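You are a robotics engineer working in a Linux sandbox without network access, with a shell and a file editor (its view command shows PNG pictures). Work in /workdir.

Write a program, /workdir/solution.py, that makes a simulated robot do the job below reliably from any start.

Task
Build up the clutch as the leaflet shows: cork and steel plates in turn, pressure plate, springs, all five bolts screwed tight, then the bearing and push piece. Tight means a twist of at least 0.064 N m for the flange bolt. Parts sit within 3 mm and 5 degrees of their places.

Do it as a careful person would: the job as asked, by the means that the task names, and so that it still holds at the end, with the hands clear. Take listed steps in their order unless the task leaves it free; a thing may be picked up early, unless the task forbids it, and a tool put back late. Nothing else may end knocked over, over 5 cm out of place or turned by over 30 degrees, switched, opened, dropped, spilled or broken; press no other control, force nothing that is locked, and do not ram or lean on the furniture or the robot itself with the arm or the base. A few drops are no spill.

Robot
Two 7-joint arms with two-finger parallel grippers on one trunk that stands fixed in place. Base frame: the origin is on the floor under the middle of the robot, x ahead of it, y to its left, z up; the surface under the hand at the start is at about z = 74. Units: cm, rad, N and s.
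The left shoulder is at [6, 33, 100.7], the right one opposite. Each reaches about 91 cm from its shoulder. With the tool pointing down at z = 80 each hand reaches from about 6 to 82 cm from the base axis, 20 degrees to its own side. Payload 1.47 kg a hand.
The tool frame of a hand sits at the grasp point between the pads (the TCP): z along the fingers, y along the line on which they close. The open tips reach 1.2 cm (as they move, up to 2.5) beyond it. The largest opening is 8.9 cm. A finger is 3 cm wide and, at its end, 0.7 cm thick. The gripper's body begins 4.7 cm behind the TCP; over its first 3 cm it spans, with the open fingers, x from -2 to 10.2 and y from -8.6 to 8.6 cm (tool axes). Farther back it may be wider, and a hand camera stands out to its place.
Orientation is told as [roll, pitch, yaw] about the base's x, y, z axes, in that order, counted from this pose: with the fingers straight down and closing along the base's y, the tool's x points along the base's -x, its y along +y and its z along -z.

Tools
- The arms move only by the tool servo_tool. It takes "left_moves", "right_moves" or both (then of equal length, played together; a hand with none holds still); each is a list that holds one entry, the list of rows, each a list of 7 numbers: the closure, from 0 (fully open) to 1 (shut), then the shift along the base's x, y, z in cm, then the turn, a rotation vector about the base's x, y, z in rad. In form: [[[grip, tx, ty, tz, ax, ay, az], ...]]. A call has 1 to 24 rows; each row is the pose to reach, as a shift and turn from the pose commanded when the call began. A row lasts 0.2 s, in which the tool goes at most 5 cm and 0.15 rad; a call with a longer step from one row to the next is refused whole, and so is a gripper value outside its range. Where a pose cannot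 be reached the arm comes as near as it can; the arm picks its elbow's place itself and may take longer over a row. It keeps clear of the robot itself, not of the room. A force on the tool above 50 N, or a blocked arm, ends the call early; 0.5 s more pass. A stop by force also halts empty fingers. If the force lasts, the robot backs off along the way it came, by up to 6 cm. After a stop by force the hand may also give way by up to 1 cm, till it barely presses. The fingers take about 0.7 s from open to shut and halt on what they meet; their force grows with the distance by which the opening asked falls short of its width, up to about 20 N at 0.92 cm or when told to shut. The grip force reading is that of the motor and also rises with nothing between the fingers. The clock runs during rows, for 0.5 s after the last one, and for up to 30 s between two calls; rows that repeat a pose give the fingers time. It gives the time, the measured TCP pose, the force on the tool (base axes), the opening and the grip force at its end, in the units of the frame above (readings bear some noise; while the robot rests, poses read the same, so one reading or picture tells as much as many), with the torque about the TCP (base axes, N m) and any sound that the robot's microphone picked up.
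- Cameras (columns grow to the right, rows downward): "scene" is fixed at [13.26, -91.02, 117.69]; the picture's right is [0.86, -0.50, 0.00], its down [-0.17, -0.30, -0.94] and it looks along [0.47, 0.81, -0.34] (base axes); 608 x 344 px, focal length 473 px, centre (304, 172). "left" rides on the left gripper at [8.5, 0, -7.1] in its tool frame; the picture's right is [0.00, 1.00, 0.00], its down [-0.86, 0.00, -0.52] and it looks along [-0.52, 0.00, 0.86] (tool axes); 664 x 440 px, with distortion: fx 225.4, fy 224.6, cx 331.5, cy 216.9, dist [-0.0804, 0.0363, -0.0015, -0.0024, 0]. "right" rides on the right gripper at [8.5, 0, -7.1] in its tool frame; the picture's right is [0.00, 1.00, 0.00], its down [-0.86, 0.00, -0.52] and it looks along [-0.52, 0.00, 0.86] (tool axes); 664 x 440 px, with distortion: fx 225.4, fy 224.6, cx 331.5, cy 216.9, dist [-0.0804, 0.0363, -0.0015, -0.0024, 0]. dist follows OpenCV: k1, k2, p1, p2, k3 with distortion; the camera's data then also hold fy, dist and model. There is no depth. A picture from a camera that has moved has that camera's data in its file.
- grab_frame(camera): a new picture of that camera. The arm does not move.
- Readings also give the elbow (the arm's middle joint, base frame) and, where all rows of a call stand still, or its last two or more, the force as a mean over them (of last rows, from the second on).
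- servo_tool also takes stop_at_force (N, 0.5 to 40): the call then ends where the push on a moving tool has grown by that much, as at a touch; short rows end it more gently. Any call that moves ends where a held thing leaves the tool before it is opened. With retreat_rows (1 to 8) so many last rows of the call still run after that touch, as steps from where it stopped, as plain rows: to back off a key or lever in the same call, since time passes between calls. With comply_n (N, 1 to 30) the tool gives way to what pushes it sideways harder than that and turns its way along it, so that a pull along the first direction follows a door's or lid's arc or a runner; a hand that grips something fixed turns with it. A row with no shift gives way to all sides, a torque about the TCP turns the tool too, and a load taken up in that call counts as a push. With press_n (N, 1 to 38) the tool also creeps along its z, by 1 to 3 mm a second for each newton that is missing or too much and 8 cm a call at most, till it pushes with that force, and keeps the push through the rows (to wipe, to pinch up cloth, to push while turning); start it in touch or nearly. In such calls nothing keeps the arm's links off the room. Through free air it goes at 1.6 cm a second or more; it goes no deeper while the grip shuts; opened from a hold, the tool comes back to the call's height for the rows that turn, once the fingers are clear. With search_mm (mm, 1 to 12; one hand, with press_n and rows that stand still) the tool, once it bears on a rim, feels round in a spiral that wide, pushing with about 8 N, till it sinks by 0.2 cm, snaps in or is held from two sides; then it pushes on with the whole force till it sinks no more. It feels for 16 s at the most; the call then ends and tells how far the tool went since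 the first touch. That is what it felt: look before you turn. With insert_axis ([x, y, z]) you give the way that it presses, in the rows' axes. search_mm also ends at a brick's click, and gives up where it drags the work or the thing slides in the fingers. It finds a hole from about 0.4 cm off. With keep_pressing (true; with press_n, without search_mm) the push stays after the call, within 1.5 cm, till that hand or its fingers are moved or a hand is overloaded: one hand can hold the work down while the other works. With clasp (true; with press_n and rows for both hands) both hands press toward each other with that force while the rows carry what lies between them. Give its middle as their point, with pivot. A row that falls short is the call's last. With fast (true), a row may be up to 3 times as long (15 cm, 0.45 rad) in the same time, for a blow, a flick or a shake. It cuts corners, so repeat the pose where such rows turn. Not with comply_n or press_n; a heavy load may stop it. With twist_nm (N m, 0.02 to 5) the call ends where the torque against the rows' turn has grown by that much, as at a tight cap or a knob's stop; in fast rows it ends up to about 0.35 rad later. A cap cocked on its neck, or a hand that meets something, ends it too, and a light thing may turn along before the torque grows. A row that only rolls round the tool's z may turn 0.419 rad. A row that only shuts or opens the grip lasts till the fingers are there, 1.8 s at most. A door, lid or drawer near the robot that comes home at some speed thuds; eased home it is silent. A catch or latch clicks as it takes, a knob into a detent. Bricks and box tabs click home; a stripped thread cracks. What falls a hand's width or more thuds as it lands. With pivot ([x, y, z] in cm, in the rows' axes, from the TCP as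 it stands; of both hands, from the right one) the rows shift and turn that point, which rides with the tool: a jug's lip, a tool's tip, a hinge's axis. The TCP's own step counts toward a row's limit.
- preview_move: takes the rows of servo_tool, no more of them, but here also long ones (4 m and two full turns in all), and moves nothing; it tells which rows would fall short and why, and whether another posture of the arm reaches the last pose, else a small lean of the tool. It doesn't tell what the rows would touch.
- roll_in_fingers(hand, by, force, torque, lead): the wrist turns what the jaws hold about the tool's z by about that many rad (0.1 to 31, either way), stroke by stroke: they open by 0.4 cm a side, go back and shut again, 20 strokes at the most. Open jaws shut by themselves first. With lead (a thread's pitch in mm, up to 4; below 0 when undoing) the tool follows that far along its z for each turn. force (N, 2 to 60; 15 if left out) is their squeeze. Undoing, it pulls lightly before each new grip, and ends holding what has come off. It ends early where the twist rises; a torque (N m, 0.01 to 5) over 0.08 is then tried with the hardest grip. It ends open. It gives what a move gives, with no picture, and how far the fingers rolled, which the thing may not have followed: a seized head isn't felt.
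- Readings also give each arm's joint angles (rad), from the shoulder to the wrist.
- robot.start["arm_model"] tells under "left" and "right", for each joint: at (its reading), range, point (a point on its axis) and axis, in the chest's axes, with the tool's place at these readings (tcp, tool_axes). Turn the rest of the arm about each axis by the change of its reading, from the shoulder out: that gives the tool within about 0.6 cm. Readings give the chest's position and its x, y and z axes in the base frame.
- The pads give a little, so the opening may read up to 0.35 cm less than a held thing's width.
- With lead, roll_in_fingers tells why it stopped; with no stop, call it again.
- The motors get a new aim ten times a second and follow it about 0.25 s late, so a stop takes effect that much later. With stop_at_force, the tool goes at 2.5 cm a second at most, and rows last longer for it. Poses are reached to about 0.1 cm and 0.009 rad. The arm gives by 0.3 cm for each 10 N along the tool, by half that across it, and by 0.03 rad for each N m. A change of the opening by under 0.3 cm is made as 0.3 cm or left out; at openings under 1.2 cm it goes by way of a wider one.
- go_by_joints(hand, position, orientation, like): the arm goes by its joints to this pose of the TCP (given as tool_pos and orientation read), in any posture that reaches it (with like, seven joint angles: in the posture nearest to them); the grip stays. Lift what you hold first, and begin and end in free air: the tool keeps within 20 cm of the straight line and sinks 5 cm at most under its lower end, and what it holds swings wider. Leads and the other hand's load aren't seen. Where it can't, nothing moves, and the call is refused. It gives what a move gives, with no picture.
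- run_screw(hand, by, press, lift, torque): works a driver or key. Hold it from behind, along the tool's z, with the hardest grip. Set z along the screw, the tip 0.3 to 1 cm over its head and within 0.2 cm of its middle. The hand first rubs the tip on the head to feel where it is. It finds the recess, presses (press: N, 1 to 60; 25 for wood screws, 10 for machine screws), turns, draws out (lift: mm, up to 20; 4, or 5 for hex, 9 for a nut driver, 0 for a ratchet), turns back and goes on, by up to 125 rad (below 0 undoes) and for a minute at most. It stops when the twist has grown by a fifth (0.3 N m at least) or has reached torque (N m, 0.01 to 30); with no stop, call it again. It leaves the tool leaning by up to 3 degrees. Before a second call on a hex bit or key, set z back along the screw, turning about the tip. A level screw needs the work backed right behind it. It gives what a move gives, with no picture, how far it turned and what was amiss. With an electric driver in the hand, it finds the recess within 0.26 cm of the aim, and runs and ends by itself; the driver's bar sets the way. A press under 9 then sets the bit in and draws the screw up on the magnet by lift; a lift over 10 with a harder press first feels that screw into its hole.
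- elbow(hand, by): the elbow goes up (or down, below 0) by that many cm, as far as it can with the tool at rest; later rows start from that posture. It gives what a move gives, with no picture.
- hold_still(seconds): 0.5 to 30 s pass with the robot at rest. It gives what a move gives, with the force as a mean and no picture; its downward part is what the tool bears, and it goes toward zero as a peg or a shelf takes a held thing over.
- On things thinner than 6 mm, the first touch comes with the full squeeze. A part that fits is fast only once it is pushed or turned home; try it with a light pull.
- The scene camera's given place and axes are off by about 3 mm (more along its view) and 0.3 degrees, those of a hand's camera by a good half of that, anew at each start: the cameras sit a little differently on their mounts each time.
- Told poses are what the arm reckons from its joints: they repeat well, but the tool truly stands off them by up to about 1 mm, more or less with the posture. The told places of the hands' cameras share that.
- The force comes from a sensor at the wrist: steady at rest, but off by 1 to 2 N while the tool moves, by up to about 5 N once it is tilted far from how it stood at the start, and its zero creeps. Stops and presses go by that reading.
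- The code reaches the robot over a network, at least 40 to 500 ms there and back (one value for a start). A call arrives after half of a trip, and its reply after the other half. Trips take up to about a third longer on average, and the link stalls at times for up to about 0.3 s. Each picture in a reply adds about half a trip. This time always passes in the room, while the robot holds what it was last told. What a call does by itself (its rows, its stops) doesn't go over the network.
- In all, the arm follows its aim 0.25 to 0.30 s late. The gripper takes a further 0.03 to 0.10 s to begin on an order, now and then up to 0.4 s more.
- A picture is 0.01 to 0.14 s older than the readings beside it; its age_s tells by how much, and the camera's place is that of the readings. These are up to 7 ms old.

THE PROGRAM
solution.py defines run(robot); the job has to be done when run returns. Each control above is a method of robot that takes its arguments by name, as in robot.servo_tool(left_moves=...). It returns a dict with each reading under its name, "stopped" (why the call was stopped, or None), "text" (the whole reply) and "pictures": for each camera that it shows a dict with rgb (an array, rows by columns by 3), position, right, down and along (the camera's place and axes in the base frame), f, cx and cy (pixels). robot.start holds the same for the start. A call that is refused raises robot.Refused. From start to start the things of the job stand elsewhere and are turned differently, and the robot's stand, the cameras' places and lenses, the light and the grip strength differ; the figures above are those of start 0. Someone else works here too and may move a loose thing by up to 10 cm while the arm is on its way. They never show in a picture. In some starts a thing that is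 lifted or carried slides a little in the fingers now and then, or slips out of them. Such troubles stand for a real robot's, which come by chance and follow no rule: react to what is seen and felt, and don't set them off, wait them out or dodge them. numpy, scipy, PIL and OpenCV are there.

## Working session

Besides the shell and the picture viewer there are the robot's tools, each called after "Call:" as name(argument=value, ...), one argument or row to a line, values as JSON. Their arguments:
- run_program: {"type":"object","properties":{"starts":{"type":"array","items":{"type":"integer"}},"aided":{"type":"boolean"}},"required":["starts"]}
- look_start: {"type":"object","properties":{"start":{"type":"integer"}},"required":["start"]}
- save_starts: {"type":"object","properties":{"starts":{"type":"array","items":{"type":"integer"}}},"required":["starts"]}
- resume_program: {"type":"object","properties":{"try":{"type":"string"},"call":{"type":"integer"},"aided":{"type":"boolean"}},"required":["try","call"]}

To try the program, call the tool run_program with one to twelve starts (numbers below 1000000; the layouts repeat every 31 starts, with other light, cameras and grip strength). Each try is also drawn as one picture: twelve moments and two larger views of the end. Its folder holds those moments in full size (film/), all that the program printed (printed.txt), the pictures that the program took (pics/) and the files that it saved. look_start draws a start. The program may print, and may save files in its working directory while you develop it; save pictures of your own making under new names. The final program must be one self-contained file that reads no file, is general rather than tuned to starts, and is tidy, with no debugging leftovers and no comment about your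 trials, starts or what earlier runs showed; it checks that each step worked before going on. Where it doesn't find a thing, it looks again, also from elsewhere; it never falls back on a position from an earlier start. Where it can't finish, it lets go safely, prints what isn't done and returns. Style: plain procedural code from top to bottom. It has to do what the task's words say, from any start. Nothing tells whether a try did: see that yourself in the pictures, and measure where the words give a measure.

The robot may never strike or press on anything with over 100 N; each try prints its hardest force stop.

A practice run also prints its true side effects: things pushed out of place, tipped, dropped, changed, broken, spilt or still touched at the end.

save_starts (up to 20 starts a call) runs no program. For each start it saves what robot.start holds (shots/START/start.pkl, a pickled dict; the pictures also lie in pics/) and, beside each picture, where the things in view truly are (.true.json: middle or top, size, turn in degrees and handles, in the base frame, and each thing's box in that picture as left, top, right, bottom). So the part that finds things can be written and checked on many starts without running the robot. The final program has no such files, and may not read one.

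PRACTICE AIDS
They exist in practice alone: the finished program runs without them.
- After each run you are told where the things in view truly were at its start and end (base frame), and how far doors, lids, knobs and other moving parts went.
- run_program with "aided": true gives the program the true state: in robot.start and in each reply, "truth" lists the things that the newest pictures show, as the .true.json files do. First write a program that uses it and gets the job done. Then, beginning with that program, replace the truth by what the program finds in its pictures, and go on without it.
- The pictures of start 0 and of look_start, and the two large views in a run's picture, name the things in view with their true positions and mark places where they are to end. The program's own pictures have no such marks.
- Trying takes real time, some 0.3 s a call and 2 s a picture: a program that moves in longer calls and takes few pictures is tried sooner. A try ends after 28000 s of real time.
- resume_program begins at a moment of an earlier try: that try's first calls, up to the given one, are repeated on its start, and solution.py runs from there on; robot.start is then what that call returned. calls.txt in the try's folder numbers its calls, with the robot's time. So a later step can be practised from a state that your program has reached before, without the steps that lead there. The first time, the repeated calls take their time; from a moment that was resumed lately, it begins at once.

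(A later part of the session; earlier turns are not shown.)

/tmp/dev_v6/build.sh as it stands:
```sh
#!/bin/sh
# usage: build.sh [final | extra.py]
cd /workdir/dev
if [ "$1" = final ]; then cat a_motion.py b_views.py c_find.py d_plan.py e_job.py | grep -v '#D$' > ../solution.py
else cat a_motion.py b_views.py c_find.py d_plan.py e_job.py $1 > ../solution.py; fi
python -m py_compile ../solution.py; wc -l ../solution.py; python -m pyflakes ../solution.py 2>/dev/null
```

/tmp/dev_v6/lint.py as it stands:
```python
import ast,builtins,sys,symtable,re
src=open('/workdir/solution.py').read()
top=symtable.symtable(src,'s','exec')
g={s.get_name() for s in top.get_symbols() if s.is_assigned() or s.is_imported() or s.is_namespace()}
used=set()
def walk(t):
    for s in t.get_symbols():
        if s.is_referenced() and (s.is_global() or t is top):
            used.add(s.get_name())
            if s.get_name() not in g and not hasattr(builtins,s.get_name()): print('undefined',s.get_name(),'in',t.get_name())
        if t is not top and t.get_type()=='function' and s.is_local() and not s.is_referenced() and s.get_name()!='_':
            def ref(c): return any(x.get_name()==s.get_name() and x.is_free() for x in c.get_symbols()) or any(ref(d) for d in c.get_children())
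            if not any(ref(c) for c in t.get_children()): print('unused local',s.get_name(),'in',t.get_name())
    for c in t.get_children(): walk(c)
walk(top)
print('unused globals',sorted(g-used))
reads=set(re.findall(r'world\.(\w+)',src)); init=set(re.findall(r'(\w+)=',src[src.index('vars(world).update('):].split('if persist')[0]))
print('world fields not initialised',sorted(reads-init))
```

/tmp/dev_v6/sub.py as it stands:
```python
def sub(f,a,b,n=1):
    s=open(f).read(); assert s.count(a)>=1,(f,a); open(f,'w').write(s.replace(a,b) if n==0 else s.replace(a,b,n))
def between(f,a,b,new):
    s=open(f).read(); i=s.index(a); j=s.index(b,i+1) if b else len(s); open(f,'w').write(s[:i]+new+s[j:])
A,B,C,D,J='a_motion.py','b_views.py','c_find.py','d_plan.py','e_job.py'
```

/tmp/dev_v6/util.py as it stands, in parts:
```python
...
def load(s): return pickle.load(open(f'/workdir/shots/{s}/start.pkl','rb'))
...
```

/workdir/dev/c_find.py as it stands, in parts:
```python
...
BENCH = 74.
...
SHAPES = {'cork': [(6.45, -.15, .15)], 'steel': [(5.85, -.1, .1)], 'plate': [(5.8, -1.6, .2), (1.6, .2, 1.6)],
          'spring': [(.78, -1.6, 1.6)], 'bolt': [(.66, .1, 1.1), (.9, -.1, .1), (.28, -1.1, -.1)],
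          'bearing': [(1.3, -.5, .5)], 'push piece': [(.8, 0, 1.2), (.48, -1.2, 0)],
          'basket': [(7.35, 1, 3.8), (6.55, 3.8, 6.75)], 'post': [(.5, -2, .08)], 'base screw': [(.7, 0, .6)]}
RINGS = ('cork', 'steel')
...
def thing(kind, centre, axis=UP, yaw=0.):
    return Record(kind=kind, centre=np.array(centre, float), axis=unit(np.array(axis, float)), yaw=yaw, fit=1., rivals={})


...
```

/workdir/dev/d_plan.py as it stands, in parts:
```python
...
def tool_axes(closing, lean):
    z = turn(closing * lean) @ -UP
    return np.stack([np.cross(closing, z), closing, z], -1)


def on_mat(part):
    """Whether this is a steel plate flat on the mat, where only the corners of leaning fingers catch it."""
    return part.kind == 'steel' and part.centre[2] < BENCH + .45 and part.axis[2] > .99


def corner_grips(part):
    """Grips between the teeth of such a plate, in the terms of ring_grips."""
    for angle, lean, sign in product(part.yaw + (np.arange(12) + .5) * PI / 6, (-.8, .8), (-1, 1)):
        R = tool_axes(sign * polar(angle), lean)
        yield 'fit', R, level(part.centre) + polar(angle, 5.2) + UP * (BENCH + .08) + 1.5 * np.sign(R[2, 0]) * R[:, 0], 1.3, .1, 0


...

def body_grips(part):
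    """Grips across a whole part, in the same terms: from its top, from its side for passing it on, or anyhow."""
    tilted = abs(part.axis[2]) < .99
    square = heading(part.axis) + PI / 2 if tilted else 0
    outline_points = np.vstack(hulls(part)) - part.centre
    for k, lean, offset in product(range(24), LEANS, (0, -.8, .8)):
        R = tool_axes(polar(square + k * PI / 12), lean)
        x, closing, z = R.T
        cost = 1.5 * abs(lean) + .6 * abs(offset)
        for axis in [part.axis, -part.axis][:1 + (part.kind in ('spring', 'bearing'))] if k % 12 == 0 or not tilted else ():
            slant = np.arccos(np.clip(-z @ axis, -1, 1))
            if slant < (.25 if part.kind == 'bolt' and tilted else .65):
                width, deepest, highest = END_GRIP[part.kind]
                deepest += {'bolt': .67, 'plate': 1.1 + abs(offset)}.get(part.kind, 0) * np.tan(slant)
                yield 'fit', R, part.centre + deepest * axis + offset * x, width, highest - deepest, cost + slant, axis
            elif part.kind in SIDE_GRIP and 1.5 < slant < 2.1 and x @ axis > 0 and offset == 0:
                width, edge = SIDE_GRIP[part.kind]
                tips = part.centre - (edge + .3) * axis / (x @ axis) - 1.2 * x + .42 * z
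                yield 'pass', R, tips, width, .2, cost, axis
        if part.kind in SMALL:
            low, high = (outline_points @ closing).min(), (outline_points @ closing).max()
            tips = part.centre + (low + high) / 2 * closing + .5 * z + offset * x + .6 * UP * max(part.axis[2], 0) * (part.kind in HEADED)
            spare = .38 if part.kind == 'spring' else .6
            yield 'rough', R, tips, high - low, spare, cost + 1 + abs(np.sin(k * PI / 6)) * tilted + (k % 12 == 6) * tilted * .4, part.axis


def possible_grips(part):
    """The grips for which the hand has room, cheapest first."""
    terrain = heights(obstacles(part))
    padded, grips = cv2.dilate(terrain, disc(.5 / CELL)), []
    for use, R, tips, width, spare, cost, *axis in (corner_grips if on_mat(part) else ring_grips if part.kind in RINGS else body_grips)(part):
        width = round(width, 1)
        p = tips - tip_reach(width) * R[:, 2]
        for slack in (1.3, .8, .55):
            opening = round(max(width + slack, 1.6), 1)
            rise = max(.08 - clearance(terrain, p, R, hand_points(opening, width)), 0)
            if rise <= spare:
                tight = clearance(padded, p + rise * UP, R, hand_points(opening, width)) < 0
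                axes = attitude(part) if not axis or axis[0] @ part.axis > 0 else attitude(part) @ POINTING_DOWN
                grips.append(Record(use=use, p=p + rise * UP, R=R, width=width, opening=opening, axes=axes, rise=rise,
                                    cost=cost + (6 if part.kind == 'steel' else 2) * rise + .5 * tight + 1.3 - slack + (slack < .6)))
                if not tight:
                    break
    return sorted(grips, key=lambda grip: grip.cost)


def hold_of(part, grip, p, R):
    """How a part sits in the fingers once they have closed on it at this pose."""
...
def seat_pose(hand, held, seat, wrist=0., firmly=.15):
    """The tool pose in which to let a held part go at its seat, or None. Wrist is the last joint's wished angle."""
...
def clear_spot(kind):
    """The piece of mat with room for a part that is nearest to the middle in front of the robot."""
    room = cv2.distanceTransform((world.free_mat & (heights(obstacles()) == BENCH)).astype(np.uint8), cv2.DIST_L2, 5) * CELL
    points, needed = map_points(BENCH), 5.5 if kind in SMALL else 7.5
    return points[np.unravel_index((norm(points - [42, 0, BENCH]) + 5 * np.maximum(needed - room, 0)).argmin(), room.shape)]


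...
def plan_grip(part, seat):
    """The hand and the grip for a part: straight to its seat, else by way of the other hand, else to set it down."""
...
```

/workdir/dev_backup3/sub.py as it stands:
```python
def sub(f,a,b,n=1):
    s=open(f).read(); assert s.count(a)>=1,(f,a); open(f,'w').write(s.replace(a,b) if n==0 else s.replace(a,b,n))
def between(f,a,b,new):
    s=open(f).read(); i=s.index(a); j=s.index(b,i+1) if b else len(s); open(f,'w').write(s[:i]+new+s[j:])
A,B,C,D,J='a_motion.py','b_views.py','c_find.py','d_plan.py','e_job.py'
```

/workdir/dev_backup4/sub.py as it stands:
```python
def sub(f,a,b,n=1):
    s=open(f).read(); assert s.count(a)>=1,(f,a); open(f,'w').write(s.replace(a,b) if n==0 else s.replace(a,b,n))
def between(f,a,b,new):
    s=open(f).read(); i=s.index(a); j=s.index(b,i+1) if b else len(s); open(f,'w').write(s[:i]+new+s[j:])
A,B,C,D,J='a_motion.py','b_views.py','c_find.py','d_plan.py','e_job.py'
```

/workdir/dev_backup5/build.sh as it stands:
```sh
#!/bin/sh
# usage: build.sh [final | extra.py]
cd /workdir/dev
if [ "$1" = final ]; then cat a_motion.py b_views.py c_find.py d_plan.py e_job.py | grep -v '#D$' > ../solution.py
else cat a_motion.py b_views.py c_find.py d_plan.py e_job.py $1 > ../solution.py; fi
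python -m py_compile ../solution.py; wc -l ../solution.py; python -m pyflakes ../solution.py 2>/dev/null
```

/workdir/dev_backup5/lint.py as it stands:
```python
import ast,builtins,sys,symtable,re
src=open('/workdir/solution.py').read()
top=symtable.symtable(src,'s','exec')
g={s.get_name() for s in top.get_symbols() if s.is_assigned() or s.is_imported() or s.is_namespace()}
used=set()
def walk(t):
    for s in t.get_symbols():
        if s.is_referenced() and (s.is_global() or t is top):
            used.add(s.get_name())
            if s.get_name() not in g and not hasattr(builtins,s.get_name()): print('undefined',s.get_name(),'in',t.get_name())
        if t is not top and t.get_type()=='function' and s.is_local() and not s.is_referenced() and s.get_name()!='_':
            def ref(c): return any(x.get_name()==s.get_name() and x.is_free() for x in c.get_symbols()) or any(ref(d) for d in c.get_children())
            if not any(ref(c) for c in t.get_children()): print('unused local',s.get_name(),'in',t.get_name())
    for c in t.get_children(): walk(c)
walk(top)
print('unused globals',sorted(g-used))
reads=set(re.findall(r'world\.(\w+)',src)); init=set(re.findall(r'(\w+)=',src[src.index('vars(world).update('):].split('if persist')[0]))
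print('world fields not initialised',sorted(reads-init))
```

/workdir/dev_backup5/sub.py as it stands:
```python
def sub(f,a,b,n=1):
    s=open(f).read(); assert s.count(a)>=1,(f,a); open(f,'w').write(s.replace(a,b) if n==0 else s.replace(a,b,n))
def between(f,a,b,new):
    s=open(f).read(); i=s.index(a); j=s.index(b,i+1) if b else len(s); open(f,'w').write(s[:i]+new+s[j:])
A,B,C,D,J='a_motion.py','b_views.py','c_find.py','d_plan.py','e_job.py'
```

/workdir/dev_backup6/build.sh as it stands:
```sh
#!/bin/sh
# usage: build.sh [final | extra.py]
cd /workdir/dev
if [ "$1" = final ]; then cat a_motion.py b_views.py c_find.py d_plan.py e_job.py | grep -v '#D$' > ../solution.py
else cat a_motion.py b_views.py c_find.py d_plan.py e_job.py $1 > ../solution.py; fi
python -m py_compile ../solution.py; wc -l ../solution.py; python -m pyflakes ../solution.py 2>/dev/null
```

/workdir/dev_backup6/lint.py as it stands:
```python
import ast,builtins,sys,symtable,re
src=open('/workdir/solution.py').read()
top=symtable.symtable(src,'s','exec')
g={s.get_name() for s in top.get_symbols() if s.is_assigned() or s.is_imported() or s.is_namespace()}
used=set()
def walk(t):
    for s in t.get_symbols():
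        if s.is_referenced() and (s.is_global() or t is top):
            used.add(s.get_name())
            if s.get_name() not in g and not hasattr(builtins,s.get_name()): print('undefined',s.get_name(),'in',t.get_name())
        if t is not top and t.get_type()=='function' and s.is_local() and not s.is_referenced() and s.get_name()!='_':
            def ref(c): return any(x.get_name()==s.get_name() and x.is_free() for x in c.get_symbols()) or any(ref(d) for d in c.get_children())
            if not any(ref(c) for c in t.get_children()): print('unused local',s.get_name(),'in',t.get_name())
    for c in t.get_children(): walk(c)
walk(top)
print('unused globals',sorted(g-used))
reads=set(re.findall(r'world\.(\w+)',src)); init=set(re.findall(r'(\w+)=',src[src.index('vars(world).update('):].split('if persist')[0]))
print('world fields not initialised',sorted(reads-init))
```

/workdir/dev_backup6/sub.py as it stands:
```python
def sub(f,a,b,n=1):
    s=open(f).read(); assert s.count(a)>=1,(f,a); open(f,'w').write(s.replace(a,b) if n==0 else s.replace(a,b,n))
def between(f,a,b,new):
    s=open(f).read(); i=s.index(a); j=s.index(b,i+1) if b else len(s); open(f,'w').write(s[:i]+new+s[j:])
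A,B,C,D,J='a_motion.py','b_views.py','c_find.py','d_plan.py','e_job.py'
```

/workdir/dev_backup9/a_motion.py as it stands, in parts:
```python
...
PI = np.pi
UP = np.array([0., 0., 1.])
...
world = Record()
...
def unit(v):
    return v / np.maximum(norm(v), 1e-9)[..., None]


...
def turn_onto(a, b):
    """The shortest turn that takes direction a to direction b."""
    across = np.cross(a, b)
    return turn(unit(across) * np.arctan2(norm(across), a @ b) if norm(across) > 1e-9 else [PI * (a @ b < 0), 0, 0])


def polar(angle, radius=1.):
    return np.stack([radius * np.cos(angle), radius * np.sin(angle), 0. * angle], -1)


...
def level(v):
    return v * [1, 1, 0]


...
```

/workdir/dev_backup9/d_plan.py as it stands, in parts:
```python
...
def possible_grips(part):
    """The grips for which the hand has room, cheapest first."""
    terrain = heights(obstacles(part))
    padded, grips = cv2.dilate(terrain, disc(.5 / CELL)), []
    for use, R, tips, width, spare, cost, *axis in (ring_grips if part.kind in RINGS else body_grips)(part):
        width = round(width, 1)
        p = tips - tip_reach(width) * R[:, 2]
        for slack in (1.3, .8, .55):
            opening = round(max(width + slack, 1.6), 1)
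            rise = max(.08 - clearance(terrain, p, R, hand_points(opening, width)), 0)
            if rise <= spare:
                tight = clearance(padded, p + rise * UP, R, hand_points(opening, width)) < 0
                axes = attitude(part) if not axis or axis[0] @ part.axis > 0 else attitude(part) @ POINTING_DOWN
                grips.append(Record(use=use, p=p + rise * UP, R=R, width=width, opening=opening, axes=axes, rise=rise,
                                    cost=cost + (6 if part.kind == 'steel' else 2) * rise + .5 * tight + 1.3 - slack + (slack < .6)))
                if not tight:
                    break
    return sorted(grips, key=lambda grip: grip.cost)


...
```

```bash
cd /workdir/runs; for d in 035_start*; do echo "#### $d"; awk '/test set down/{f=1} f' $d/log.txt | grep -E "DROP|fallen|SETBACK|shut|CRASH|Error|lowered|== STEP|brown" | grep -v "test " | sed -e 's/pic [0-9]*//; s/TRUTH \[[-0-9., ]*\] yaw.*//; s/yaw [-0-9]*//; s/ of 1.* \[/ [/' | cut -c1-100 | tr -s ' ' | head -30; done
```

```text
#### 035_start112
235 shut short -0.15 gap 1.03 [-3.3, 0.8, 19.5]
241 SETBACK the steel slipped out
298 fallen steel [55.85, -7.25, 77.97] tilt 41 fit 0.94 
335 shut short 0.0 gap 1.6 [-0.1, -0.2, 0.9]
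347 lowered [-0.02, -0.03, -0.07]
352 brown 0.0 0.0
352 == STEP 2 cork
360 shut short 0.0 gap 2.04 [-0.5, 0.9, 0.0]
368 DROP cork [0.75, 4.34, 0.0] TRUTH ['[1.5, 8.3, 78.2] t41']
432 fallen cork [57.95, -6.84, 78.2] tilt 40 fit 0.93 
471 shut short 0.0 gap 1.44 [1.4, -2.4, 3.4]
481 lowered [-0.05, -0.02, -0.15]
487 brown 0.79 0.0
487 == STEP 3 steel
498 shut short 0.0 gap 1.6 [-0.4, 0.0, 0.2]
506 DROP steel [-3.34, 4.84, 0.0] TRUTH ['[-3.3, 8.3, 77.9] t41']
574 fallen steel [53.23, -6.75, 77.91] tilt 41 fit 0.97 
616 shut short 0.0 gap 1.6 [-0.4, 0.6, 1.4]
643 lowered [-0.02, -0.08, -0.13]
648 brown 0.0 0.0
648 == STEP 4 cork
#### 035_start113
202 fallen steel [34.62, -11.19, 74.23] tilt 0 fit 0.81 
231 shut short -0.1 gap 1.03 [-0.5, -0.5, 12.8]
240 lowered [-0.01, 0.0, -0.12]
244 brown 0.0 0.0
244 == STEP 2 cork
257 shut short 0.0 gap 1.91 [0.3, 0.2, -0.4]
265 DROP cork [-6.87, 2.3, 0.0] TRUTH ['[-8.3, 7.9, 77.5] t33']
319 fallen cork [48.26, -7.05, 77.54] tilt 33 fit 0.88 
352 shut short 0.0 gap 1.45 [0.5, 0.2, 0.3]
361 lowered [0.05, -0.03, -0.02]
364 brown 0.67 0.0
364 == STEP 3 steel
371 shut short 0.0 gap 1.61 [0.3, 0.3, 0.1]
379 DROP steel [-2.61, 4.71, 0.0] TRUTH ['[0.2, 15.5, 74.1] t0']
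451 shut short -0.09 gap 1.03 [-3.4, 2.3, 10.3]
463 lowered [0.02, 0.02, -0.11]
473 brown 0.0 0.0
473 == STEP 4 cork
#### 035_start114
246 fallen steel [35.43, -6.43, 74.04] tilt 0 fit 0.94 
279 shut short -0.08 gap 1.05 [-2.4, 1.3, 11.7]
293 lowered [0.03, 0.0, -0.17]
298 brown 0.0 0.0
298 == STEP 2 cork
309 shut short 0.0 gap 1.45 [0.1, 0.2, 0.7]
318 DROP cork [-7.09, 0.86, 0.0] TRUTH []
408 shut short 0.0 gap 2.04 [0.3, 0.4, 0.3]
423 lowered [0.04, 0.03, -0.22]
428 brown 0.62 0.0
428 == STEP 3 steel
438 shut short 0.0 gap 1.6 [0.5, 0.3, 0.3]
448 DROP steel [-5.83, 2.08, 0.0] TRUTH ['[-9.7, 5.4, 77.4] t36']
520 fallen steel [47.03, -9.43, 77.44] tilt 36 fit 0.93 
552 shut short 0.0 gap 1.6 [0.6, 0.5, 0.5]
568 lowered [0.02, -0.01, -0.05]
573 brown 0.0 0.0
573 == STEP 4 cork
#### 035_start115
213 fallen steel [40.82, -1.92, 74.32] tilt 0 fit 0.89 
244 shut short 0.03 gap 1.05 [-3.1, -2.9, 14.2]
257 lowered [0.06, 0.02, -0.1]
263 brown 0.0 0.0
263 == STEP 2 cork
273 shut short 0.0 gap 2.04 [-0.1, -0.2, 0.2]
280 DROP cork [-3.92, -4.07, 0.0] TRUTH ['[-4.3, -3.7, 79.3] t44']
350 fallen cork [52.26, -3.8, 79.22] tilt 43 fit 0.77 
391 shut short 0.0 gap 2.04 [0.0, 0.4, 1.5]
402 lowered [-0.09, -0.1, -0.21]
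407 brown 0.73 0.0
407 == STEP 3 steel
420 shut short 0.0 gap 1.59 [0.8, -0.1, 0.4]
428 DROP steel [-3.11, 3.09, 0.0] TRUTH []
496 shut short 0.0 gap 1.59 [0.1, 0.1, 0.9]
504 lowered [0.07, 0.07, -0.09]
508 brown 0.0 0.0
508 == STEP 4 cork
#### 035_start116
207 fallen steel [39.62, -1.84, 74.14] tilt 0 fit 0.96 
238 shut short -0.07 gap 1.02 [-2.9, -2.9, 12.7]
248 lowered [0.03, 0.04, -0.06]
252 brown 0.0 0.0
252 == STEP 2 cork
262 shut short -0.08 gap 1.44 [-0.4, 0.6, 4.1]
270 DROP cork [5.26, -1.04, 0.0] TRUTH ['[6.1, -0.1, 79.1] t50']
327 fallen cork [62.62, -14.87, 79.05] tilt 50 fit 0.85 
369 shut short 0.0 gap 1.22 [-1.3, -0.6, -0.1]
404 shut short 0.0 gap 1.22 [-0.2, 0.1, 0.3]
422 SETBACK there is no room to grip the cork
483 fallen cork [62.56, -14.87, 79.04] tilt 50 fit 0.85 
483 SETBACK there is no room to grip the cork
#### 035_start120
207 shut short -0.09 gap 1.04 [1.1, -1.3, 7.7]
218 lowered [0.01, -0.0, -0.16]
224 brown 0.0 0.0
224 == STEP 2 cork
233 shut short 0.0 gap 2.0 [0.6, -0.5, 1.0]
241 DROP cork [7.15, 1.71, 0.0] TRUTH ['[6.7, 3.4, 79.1] t39']
297 fallen cork [68.13, 18.34, 79.05] tilt 38 fit 0.95 
326 shut short 0.0 gap 1.44 [0.3, 0.1, 0.1]
338 lowered [0.08, -0.05, -0.05]
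342 brown 0.77 0.0
342 == STEP 3 steel
352 shut short 0.0 gap 1.55 [0.5, 0.2, -0.3]
360 DROP steel [-1.37, -7.34, 0.0] TRUTH ['[-0.9, -7.9, 78.3] t47']
412 fallen steel [60.58, 7.01, 78.4] tilt 47 fit 0.95 
446 shut short 0.0 gap 1.6 [-0.2, -0.6, 0.9]
456 lowered [0.01, 0.01, 0.03]
464 brown 0.0 0.0
464 == STEP 4 cork
#### 035_start121
198 shut short -0.09 gap 1.04 [-6.5, 2.6, 17.7]
212 lowered [-0.02, -0.02, -0.16]
220 brown 0.0 0.0
220 == STEP 2 cork
227 shut short 0.0 gap 2.0 [-0.3, -0.1, 0.6]
235 DROP cork [-1.51, 6.4, 0.0] TRUTH ['[0.2, 5.5, 79.1] t51']
291 fallen cork [61.66, -9.63, 79.16] tilt 51 fit 0.87 
320 shut short 0.0 gap 2.0 [-0.5, 0.2, 0.4]
333 lowered [-0.05, -0.02, -0.08]
338 brown 0.67 0.0
338 == STEP 3 steel
345 shut short 0.0 gap 1.55 [-0.5, 0.4, 0.1]
353 DROP steel [5.56, 2.55, 0.0] TRUTH ['[6.9, 4.7, 78.7] t35']
413 fallen steel [68.39, -10.52, 78.76] tilt 34 fit 0.89 
464 shut short 0.0 gap 1.4 [-0.6, 0.3, 0.9]
500 SETBACK the push piece is not where it was
565 fallen steel [68.4, -10.58, 78.82] tilt 35 fit 0.87 
614 SETBACK there is no room to grip the push piece
#### 035_start122
207 fallen steel [40.86, -0.76, 74.14] tilt 0 fit 0.90 
236 shut short -0.07 gap 1.05 [-1.4, -1.9, 10.8]
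241 SETBACK the steel slipped out
299 fallen steel [60.82, -14.63, 80.61] tilt 3 fit 0.89 
333 shut short -0.4 gap 1.6 [-0.5, 0.9, 5.0]
335 SETBACK the steel slipped out
392 fallen steel [60.68, -14.63, 80.66] tilt 3 fit 0.92 
418 shut short -0.4 gap 1.6 [0.0, -1.4, 3.8]
428 lowered [0.05, 0.05, -0.02]
432 brown 0.0 0.0
432 == STEP 2 cork
444 shut short 0.0 gap 1.91 [0.0, 0.8, 2.1]
452 DROP cork [-4.3, -3.12, 0.0] TRUTH ['[-7.7, -2.0, 78.4] t43']
511 fallen cork [53.59, -17.02, 78.29] tilt 43 fit 0.91 
548 shut short 0.0 gap 1.44 [-0.3, -0.6, -0.2]
561 lowered [0.04, -0.05, -0.05]
573 brown 0.6 0.0
573 == STEP 3 steel
```

```bash
cd /workdir/dev; export OMP_NUM_THREADS=1; grep -E "set down|drag|DROP" ../runs/035_start114/log.txt | cut -c1-120; python - <<'E'
from sub import *
between(D,"def corner_grips(part):","def body_grips(part):",'''def corner_grip(part, angle, lean, sign, depth):
    """The tool's axes and the place of its tips when the corners of leaning fingers reach this far past a ring's middle."""
    tilt = np.eye(3) if on_mat(part) else turn_onto(UP, part.axis)
    R = tilt @ tool_axes(sign * polar(angle), lean)
    return R, part.centre + tilt @ (polar(angle, 5.2) - depth * UP) + 1.5 * np.sign(R[:, 0] @ part.axis) * R[:, 0]


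def ring_grips(part):
    """Grips on a ring's wall: use, tool axes, place of the tips, width, how much higher they may be, and cost."""
    if on_mat(part):
        for angle, lean, sign in product(part.yaw + (np.arange(12) + .5) * PI / 6, (-.8, .8), (-1, 1)):
            yield 'fit', *corner_grip(part, angle, lean, sign, part.centre[2] - BENCH - .08), 1.3, .1, 0
        return
    radius, width = (5.45, 1.8) if part.kind == 'cork' else (5.1, 1.6)
    tilt = turn_onto(UP, part.axis) if part.axis[2] < .99 else np.eye(3)
    leans = (0, -.14, .14, -.28, .28) + (-.6, .6, -.9, .9) * int(part.axis[2] < .9)
    for angle, lean, sign in product(np.arange(0, 2 * PI, PI / 45), leans, (-1, 1)):
        R = tilt @ tool_axes(sign * polar(angle), lean)
        tips = part.centre + turn_onto(UP, part.axis) @ (polar(angle, radius) + UP * (SHAPES[part.kind][0][1] - .35))
        if abs(lean) > .3:
            R, tips = corner_grip(part, angle, lean, sign, .9)
        if R[2, 2] < -.35:
            yield 'fit', R, tips, width, .6, 3 * min(abs(lean), .45) + abs(R[2, 1]) + 3 * max(R[2, 2] + .65, 0)


''')
sub(D,"(corner_grips if on_mat(part) else ring_grips if part.kind in RINGS else body_grips)(part)","(ring_grips if part.kind in RINGS else body_grips)(part)")
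E
cat > /tmp/t9.py <<'E'
import sys; sys.path.insert(0,'/workdir/dev')
from fin import *
import pickle,zlib,time
import __main__; __main__.Record=Record
for s,kind,off,z,t in ((116,'cork',(6.1,-.1),79.1,50),(121,'steel',(6.9,4.7),78.7,35),(121,'steel',(6.4,-5.1),78.3,37),(121,'cork',(6.1,0),79.1,50),(113,'steel',(6.9,3.3),78.5,50),(114,'cork',(-4.2,-4.1),79.3,43),(112,'steel',None,0,0)):
    st=pickle.loads(zlib.decompress(open('/workdir/runs/035_start%d/state_0.pkl'%s,'rb').read())); vars(world).update(st)
    world.readings=dict(pickle.load(open(sorted(glob.glob('/workdir/shots/*/start.pkl'))[0],'rb')))
    if off: o=np.r_[off,0]; p=thing(kind,level(world.basket.centre)+o+z*UP,unit(o)*np.sin(np.radians(t))+UP*np.cos(np.radians(t)))
    else: p=thing('steel',clear_spot('steel')+.1*UP,yaw=.1)
    world.parts.append(p); t0=time.time()
    pl=plan_grip(p,world.basket.centre)
    print(s,kind,off,len(possible_grips(p)),pl and (pl[0],pl[2],pl[1].p,pl[1].R[:,2],round(float(-pl[1].R[:,2]@p.axis),2),round(pl[1].cost,2),round(pl[1].rise,2)),round(time.time()-t0))
    if pl and pl[2]=='seat':
        h=hold_of(p,pl[1],pl[1].p,pl[1].R); q,R=seat_pose(pl[0],h,world.basket.centre); print('   release z',(q+R@h.centre))
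E
python /tmp/t9.py
```

```text
177  set down steel [35.71, -6.24, 74.12] [-0.0, 0.0, 1.0]
177 SETBACK test set down
318 DROP cork [-7.09, 0.86, 0.0] TRUTH []
448 DROP steel [-5.83, 2.08, 0.0] TRUTH ['[-9.7, 5.4, 77.4] t36']
116 cork (6.1, -0.1) 414 ('right', 'seat', array([ 61.04, -13.1 ,  84.34]), array([-0.48,  0.53, -0.7 ]), 0.83, np.float64(2.45), np.float64(0.2)) 1
   release z [ 56.47 -14.88  81.6 ]
121 steel (6.9, 4.7) 816 ('right', 'seat', array([65.25, -6.46, 81.21]), array([ 0.17,  0.24, -0.95]), 0.62, np.float64(1.43), 0) 1
   release z [ 61.48 -15.1   81.74]
121 steel (6.4, -5.1) 757 ('right', 'seat', array([ 65.47, -24.81,  80.13]), array([-0.38,  0.3 , -0.87]), 0.99, np.float64(0.43), 0) 1
   release z [ 61.48 -15.1   81.35]
121 cork (6.1, 0) 361 ('right', 'seat', array([69.38, -9.82, 80.11]), array([ 0.  , -0.24, -0.97]), 0.62, np.float64(2.65), np.float64(0.28)) 1
   release z [ 61.48 -15.1   81.81]
113 steel (6.9, 3.3) 697 ('left', 'seat', array([61.79, -6.72, 80.53]), array([ 0.02,  0.02, -1.  ]), 0.62, np.float64(1.36), 0) 1
   release z [ 56.49 -15.01  81.74]
114 cork (-4.2, -4.1) 1031 ('right', 'seat', array([ 52.95, -24.8 ,  78.76]), array([ 0.49,  0.48, -0.73]), 1.0, np.float64(1.01), np.float64(0.06)) 1
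   release z [ 56.61 -14.94  81.13]
112 steel None 26 ('left', 'seat', array([35.42, -8.51, 76.91]), array([-0.71,  0.12, -0.7 ]), 0.7, np.float64(0.0), 0) 0
   release z [ 56.48 -15.05  80.88]
```

```bash
cd /workdir/dev; ./build.sh final; md5sum ../solution.py; wc -l ../solution.py; python lint.py 2>&1 | tail -20; python -m pyflakes ../solution.py 2>&1 | tail; grep -n -i -E '#D|log\(|truth|open\(|pickle|imwrite' ../solution.py | head; tail -60 ../solution.py
```

```text
2015 ../solution.py
eb3a2fdeb2a2fd86a8f9326b84323c8e  ../solution.py
2015 ../solution.py
unused local .0 in genexpr
unused local .0 in genexpr
unused local room in plan_drag
unused local spine in plan_drag
unused local .0 in genexpr
unused local .0 in genexpr
unused local .0 in genexpr
unused local .0 in genexpr
unused local kind in search_plate
unused local seats in search_plate
unused local part in forget
unused local .0 in genexpr
unused local .0 in genexpr
unused local shift in work_down
unused local angle in work_down
unused local .0 in genexpr
unused local .0 in genexpr
unused local .0 in genexpr
unused globals ['run']
world fields not initialised []
python3.13: No module named pyflakes
232:# Each material's log(R/G) and log(B/G) against the bench mat's, and their spreads.
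291:    red, blue, light = np.log(rgb[..., 0] / rgb[..., 1]), np.log(rgb[..., 2] / rgb[..., 1]), rgb.mean(2)
433:    light = np.log(view.rgb.mean(2, dtype=np.float32) + 15)
792:    red, _, blue = np.log(cv2.split(cv2.GaussianBlur(view.rgb.astype(np.float32), (0, 0), 1) + 4))
    if not world.placed and missing(kind):
        if seated(kind, seat):
            return True
        if kind in RINGS and world.dropped and world.surveys < world.dropped + 4:
            raise Setback(f'the {kind} that fell is not to be seen')
    if not world.placed:
        part = choose(kind)
        if not part:
            raise Setback(f'no {kind} is to be seen')
        in_the_way = lying_on(part) if kind not in SMALL else None
        hand, purpose = pick(in_the_way or part, None if in_the_way else seat)
        if purpose == 'rest':
            set_down(hand)
            return False
        seat_part(pass_over(hand) if purpose == 'pass' else hand, seat)
    if not seated(kind, seat):
        raise Setback(f'the {kind} is not in its seat')
    return True


def persist(step, *arguments, times=25):
    """Repeats a step till it has worked; after a setback the bench is looked over anew."""
    for _ in range(times):
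        try:
            if step(*arguments):
                return True
        except (Setback, world.robot.Refused, ValueError, IndexError, cv2.error) as setback:
            print('Setback:', setback)
            world.stale = True
    return False


def withdraw():
    empty_hands()
    for hand in SIDE:
        park(hand)
    return True


def run(robot):
    vars(world).update(
        robot=robot, readings=dict(robot.start), arms=robot.start['arm_model'], chest=np.array(robot.start['chest position']),
        closure=dict.fromkeys(SIDE, 0.), held=dict.fromkeys(SIDE), correction=dict.fromkeys(SIDE, np.zeros(6)),
        mat_colour=dict.fromkeys(SIDE, (-.32, -.12, 80)), offset=dict.fromkeys(SIDE, np.zeros(3)), basket=None, ground=None,
        mat=False, free_mat=None, bench=None, seat_terrain=None, boards=[], racks=[],
        parts=[], fitted=[], failed_grips=[], tried_at=[], surveys=0, stale=True, placed=False, dropped=0,
        to_fit=['cork', 'steel'] * 3 + ['cork', 'plate'] + ['spring'] * 5 + ['bolt'] * 5 + ['bearing', 'push piece'])
    if persist(get_bearings, times=4):
        while world.to_fit:
            kind = world.to_fit[0]
            seat = posts()[5 - world.to_fit.count(kind)] if kind in ('spring', 'bolt') else world.basket.centre
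            if not persist(attempt, kind, seat):
                break
            if kind not in RINGS:
                world.fitted.append(thing(kind, level(seat) + UP * (82.75 if kind == 'bolt' else SEATED[kind]), yaw=world.basket.yaw))
            world.to_fit.pop(0)
            world.placed, world.dropped = False, 0
            world.stale |= kind == 'plate'
    persist(withdraw, times=3)
    print('Not done: ' + ', '.join(world.to_fit) if world.to_fit else 'The clutch is built up.')
```

```bash
cd /workdir; mkdir -p dev_backup10 && cp dev/[a-e]_*.py solution.py dev_backup10/; python - <<'E'
import ast,builtins,symtable
src=open('/workdir/solution.py').read()
top=symtable.symtable(src,'s','exec')
g={s.get_name() for s in top.get_symbols() if s.is_assigned() or s.is_imported() or s.is_namespace()}
def walk(t):
    for s in t.get_symbols():
        if s.is_global() and s.is_referenced() and s.get_name() not in g and not hasattr(builtins,s.get_name()): print('UNDEFINED',t.get_name(),s.get_name())
    for c in t.get_children(): walk(c)
walk(top)
import importlib.util
sp=importlib.util.spec_from_file_location('s','/workdir/solution.py'); m=importlib.util.module_from_spec(sp); sp.loader.exec_module(m); print('imports ok')
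E
grep -n -E "room|spine" solution.py | sed -n 1,20p; grep -n -i -E "#.*(start|trial|run |earlier|try)" solution.py | head; diff dev_backup9/solution.py solution.py | head -300
```

```text
imports ok
1043:    """Points, in tool axes, that fill the room the hand takes while it closes from an opening to a width."""
1062:    """The held part as a thing in the room, with the tool at this pose."""
1260:    """The grips for which the hand has room, cheapest first."""
1316:    """The piece of mat with room for a part that is nearest to the middle in front of the robot."""
1317:    room = cv2.distanceTransform((world.free_mat & (heights(obstacles()) == BENCH)).astype(np.uint8), cv2.DIST_L2, 5) * CELL
1319:    return points[np.unravel_index((norm(points - [42, 0, BENCH]) + 5 * np.maximum(needed - room, 0)).argmin(), room.shape)]
1346:    room = cv2.distanceTransform(np.uint8(terrain < body[:, 2].min() + .45), cv2.DIST_L2, 5) * CELL
1347:    spine = part.centre + np.array([[-1], [0], [1]]) * part.axis * SHAPES[part.kind][0][2] * (0 if behind else .7)
1351:        space = np.minimum([room[cell_of(spine + share * way)].min() for share in np.linspace(0, 1, 13 if behind else 5)], 3)
1603:    """Brings a small part that lies toward more room: by pressing on its top or by pushing it. False if neither can be done."""
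1624:    """Takes a part up, or else a neighbour that leaves no room for that. Returns the hand and what it is to do next."""
1639:    raise Setback(f'there is no room to grip the {part.kind}')
33:# ---------------------------------------------------------------- geometry
613a614,674
> def leaning_poses(kind):
>     """Middles and axes, side by side of the basket, of a flat thing that stands on its edge and leans on the basket."""
>     side, tilt, out, aside, foot = (values.reshape(32, -1) for values in np.meshgrid(
>         np.arange(32) * PI / 16, np.arange(.55, 1.3, .1), np.arange(3.5, 10, .5), np.arange(-2, 2.1, .5), (0, .8, 1.6), indexing='ij'))
>     height = foot + (SHAPES[kind][0][0] - .2) * np.sin(tilt)
>     centres = world.basket.centre + polar(side) * out[..., None] + polar(side + PI / 2) * aside[..., None] + UP * height[..., None]
>     return centres, polar(side) * np.sin(tilt)[..., None] + UP * np.cos(tilt)[..., None]
> 
> 
> def wall_scores(views, masks, kind, centres, axes):
>     """How well the pictures show a flat thing's wall, in its colour and set off from what is beside it, in each of these poses."""
>     x = unit(np.cross([0, 1, 0], axes))
>     spokes = x[:, None] * circle(1, 24)[:, :1] + np.cross(axes, x)[:, None] * circle(1, 24)[:, 1:2]
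>     total, count = np.zeros(len(centres)), np.zeros(len(centres)) + 12
>     for view, mask in zip(views, masks):
>         sight = view.origin - centres
>         near = (norm(sight) < 1.5 * (view.origin[2] - BENCH)) & ((unit(sight) * axes).sum(1) > .45)
>         if near.any():
>             inner, wall, outer = (project(view, centres[near, None] + radius * spokes[near]) for radius in (4., 5.3, 6.5))
>             contrast = [norm(sample(view.rgb, wall) - sample(view.rgb, side)) for side in ((outer,) if kind == 'plate' else (inner, outer))]
>             colour = sample(view.share['grey'], wall) + (kind == 'cork') * sample(view.share['wood'], wall)
>             total[near] += (sample(mask, wall) * colour / 255 * np.minimum(np.min(contrast, 0) / 25 + .2, 1)).sum(1)
>             count[near] += sample(view.free, wall).sum(1)
>     return total / count * (centres[:, 2] < POST_TOP + 3)
> 
> 
> def likely_poses(views, kind, known, centres, axes):
>     """The few of a table of poses in which the pictures most nearly show a flat thing."""
>     masks = [view.free * (1 - painted(view, known)) for view in views]
>     scores, seeds = np.array([wall_scores(views, masks, kind, *row) for row in zip(centres, axes)]), []
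>     while len(seeds) < 8 and scores.max() > .2:
>         best = np.unravel_index(scores.argmax(), scores.shape)
>         seeds.append(thing(kind, centres[best], axes[best]))
>         scores[(norm(level(centres - centres[best])) < 1.6) & (norm(axes - axes[best]) < .25)] = 0
>     return seeds
> 
> 
> def brownness(view, points):
>     """The share of these points that a picture shows in the colour of cork."""
>     return np.mean(sample(cv2.add(view.share['wood'], view.share['red']), project(view, points)) > 100)
> 
> 
> def fit_face(views, part):
>     """Fits a flat thing in the nearest pictures that show its face. It fits badly if its wall has the wrong colour."""
>     views = views_of([view for view in views if unit(view.origin - part.centre) @ part.axis > .4], part.centre, 3)
>     if not views:
>         part.fit = 0.
>         return part
>     wall = circle(5.3, 48) @ attitude(fit_flat(views, part)).T + part.centre
>     part.fit *= (max(brownness(view, wall) for view in views) > .3) == (part.kind == 'cork')
>     return part
> 
> 
> def refit(views, part):
>     """The best of some fits of a flat thing that begin a little higher or lower, steeper or flatter."""
>     for _ in range(2):
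>         starts = [thing(part.kind, part.centre + rise * UP, part.axis + lean * level(part.axis)) for rise, lean in product((-.35, .35), (-.15, .15))]
>         part = max([part] + [fit_face(views, start) for start in starts], key=lambda other: other.fit)
>     return part
> 
> 
616,632c677,682
<     centres, axes = resting_poses(kind, heights(fixtures() + known))
<     x = unit(np.cross([0, 1, 0], axes))
<     spokes = x[..., None, :] * circle(1, 24)[:, :1] + np.cross(axes, x)[..., None, :] * circle(1, 24)[:, 1:2]
<     total, count = np.zeros(centres.shape[:2]), np.zeros(centres.shape[:2]) + 12
<     for view in views:
<         near = norm(centres - view.origin) < 1.5 * (view.origin[2] - BENCH)
<         inner, wall, outer = (project(view, centres[near, None] + radius * spokes[near]) for radius in (4., 5.3, 6.5))
<         contrast = [norm(sample(view.rgb, wall) - sample(view.rgb, side)) for side in ((outer,) if kind == 'plate' else (inner, outer))]
<         colour = sample(view.share['grey'], wall) + (kind == 'cork') * sample(view.share['wood'], wall)
<         seen = sample(view.free * (1 - painted(view, known)), wall)
<         total[near] += (seen * colour / 255 * np.minimum(np.min(contrast, 0) / 25 + .2, 1)).sum(1)
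<         count[near] += sample(view.free, wall).sum(1)
<     seeds = peaks(total / count * (centres[..., 2] < POST_TOP + 3), centres, .2, 1.6, 8)
<     seeds = [thing(kind, p, axes[tuple(k // 2 for k in cell_of(p))]) for _, p in seeds] + [thing(kind, world.basket.centre + UP * 6.7)]
<     found = [fit_flat(views_of(views, seed.centre, 3), seed) for seed in seeds]
<     found = [part for part in found if part.fit > .6 and all(norm(part.centre - other.centre) > 1.5 for other in known)]
<     return max(found, key=lambda part: part.fit, default=None)
---
>     seeds = likely_poses(views, kind, known, *resting_poses(kind, heights(fixtures() + known)))
>     seeds += likely_poses(views_of(views, world.basket.centre + 5 * UP, 7), kind, known, *leaning_poses(kind))
>     found = sorted((fit_face(views, seed) for seed in seeds + [thing(kind, world.basket.centre + UP * 6.7)]), key=lambda part: -part.fit)
>     found = [refit(views, part) if rank < 3 and part.axis[2] < .98 else part for rank, part in enumerate(found)]
>     taken = [other.centre for other in known] + [world.basket.centre + UP * 4.4]
>     return max((part for part in found if part.fit > .62 and norm(taken - part.centre).min() > 1.5), key=lambda part: part.fit, default=None)
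1021c1071
<         world.held[hand], world.dropped = None, True
---
>         world.held[hand], world.dropped = None, world.surveys
1152a1203,1214
> def on_mat(part):
>     """Whether this is a steel plate flat on the mat, where only the corners of leaning fingers catch it."""
>     return part.kind == 'steel' and part.centre[2] < BENCH + .45 and part.axis[2] > .99
> 
> 
> def corner_grip(part, angle, lean, sign, depth):
>     """The tool's axes and the place of its tips when the corners of leaning fingers reach this far past a ring's middle."""
>     tilt = np.eye(3) if on_mat(part) else turn_onto(UP, part.axis)
>     R = tilt @ tool_axes(sign * polar(angle), lean)
>     return R, part.centre + tilt @ (polar(angle, 5.2) - depth * UP) + 1.5 * np.sign(R[:, 0] @ part.axis) * R[:, 0]
> 
> 
1154a1217,1220
>     if on_mat(part):
>         for angle, lean, sign in product(part.yaw + (np.arange(12) + .5) * PI / 6, (-.8, .8), (-1, 1)):
>             yield 'fit', *corner_grip(part, angle, lean, sign, part.centre[2] - BENCH - .08), 1.3, .1, 0
>         return
1157c1223,1224
<     for angle, lean, sign in product(np.arange(0, 2 * PI, PI / 45), (0, -.14, .14, -.28, .28), (-1, 1)):
---
>     leans = (0, -.14, .14, -.28, .28) + (-.6, .6, -.9, .9) * int(part.axis[2] < .9)
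>     for angle, lean, sign in product(np.arange(0, 2 * PI, PI / 45), leans, (-1, 1)):
1160,1161c1227,1230
<         if R[2, 2] < -.65:
<             yield 'fit', R, tips, width, .6, 3 * abs(lean) + abs(R[2, 1])
---
>         if abs(lean) > .3:
>             R, tips = corner_grip(part, angle, lean, sign, .9)
>         if R[2, 2] < -.35:
>             yield 'fit', R, tips, width, .6, 3 * min(abs(lean), .45) + abs(R[2, 1]) + 3 * max(R[2, 2] + .65, 0)
1235c1304
<         if held.kind in RINGS:
---
>         if held.kind in RINGS and abs(held.axes[2, 2]) > .85:
1381a1451,1452
>     if world.dropped and any(map(missing, REPEATS)):
>         views = views + [look_down(world.basket.centre + [11, 6 * side, 4], 21) for side in (1, -1)]
1490a1562
>         world.failed_grips.append((grip.p, grip.R))
1491a1564
>         world.failed_grips.pop()
1501,1502c1574,1575
<     ring = part.kind in RINGS
<     near = grip.p - grip.R[:, 2] * ring
---
>     ring, pinch = part.kind in RINGS, on_mat(part)
>     near = grip.p - grip.R[:, 2] * (ring and not pinch)
1505c1578
<     if ring and norm(grip.R[:2, 2]) > .3:
---
>     if ring and not pinch and norm(grip.R[:2, 2]) > .3:
1507,1508c1580,1582
<     flush = ring and grip.rise > .15
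<     short = lower(hand, grip.p - .4 * UP * flush, grip.R, .3 - .15 * flush) - .4 * flush
---
>     flush = pinch or (ring and grip.rise > .15 and part.axis[2] > .8)
>     past = (.4 + .3 * pinch) * flush
>     short = lower(hand, grip.p - past * UP, grip.R, .3 - .15 * flush) - past
1510c1584,1587
<     if short < .3:
---
>     if short < .3 and pinch:
>         move(hand, p - .55 * UP, step=.3)
>         move(hand, opening=0, rest=5)
>     elif short < .3:
1512c1589
<     least, most = (.4, grip.width + .45) if grip.use == 'rough' else (1, 2.25) if ring else grip.width + np.array([-.25, .25])
---
>     least, most = (.4, grip.width + .45) if grip.use == 'rough' else (.9, 2.25) if ring else grip.width + np.array([-.25, .25])
1763,1767c1840,1844
< def look_into_basket():
<     middle = world.basket.centre + 6.5 * UP
<     hand = nearest_hand(middle + 8 * UP)
<     R = straight_down(hand, middle) @ turn([0, .3, 0])
<     travel(hand, middle - R @ (17 * CAMERA_LOOKS + CAMERA_AT), R, WIDEST)
---
> def look_down(target, distance):
>     """A picture from steeply above a place at the basket."""
>     hand = nearest_hand(target + (distance - 9) * UP)
>     R = straight_down(hand, target) @ turn([0, .3, 0])
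>     travel(hand, target - R @ (distance * CAMERA_LOOKS + CAMERA_AT), R, WIDEST)
1790c1867
<         view = look_into_basket()
---
>         view = look_down(world.basket.centre + 6.5 * UP, 17)
1793,1795c1870,1873
<             wall = circle(5.3, 48, 79.5 - .25 * (sum(other in RINGS for other in world.to_fit) - 1)) + level(world.basket.centre)
<             brown = np.mean(sample(cv2.add(view.share['wood'], view.share['red']), project(view, wall)) > 100)
<             return (brown > .25) == (kind == 'cork')
---
>             wall = circle(5.3, 48, 79.5 - .25 * (sum(other in RINGS for other in world.to_fit) - 1))
>             hub = np.r_[circle(3.6, 48, WALL_TOP), circle(2.6, 48, WALL_TOP)]
>             on_top, astray = (brownness(view, points + level(world.basket.centre)) for points in (wall, hub))
>             return astray < .06 and (on_top > .25) == (kind == 'cork')
1856c1934
<         if part.kind in SMALL and (part.fit > .7 or tries(part.centre) < 2):
---
>         if part.kind in SMALL and (part.fit > .7 or tries(part.centre) < 2) and ring.axis[2] > .9:
1878,1879c1956,1960
<     if not world.placed and missing(kind) and seated(kind, seat):
<         return True
---
>     if not world.placed and missing(kind):
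>         if seated(kind, seat):
>             return True
>         if kind in RINGS and world.dropped and world.surveys < world.dropped + 4:
>             raise Setback(f'the {kind} that fell is not to be seen')
1920c2001
<         parts=[], fitted=[], failed_grips=[], tried_at=[], surveys=0, stale=True, placed=False, dropped=False,
---
>         parts=[], fitted=[], failed_grips=[], tried_at=[], surveys=0, stale=True, placed=False, dropped=0,
1931c2012
<             world.placed = world.dropped = False
---
>             world.placed, world.dropped = False, 0
```

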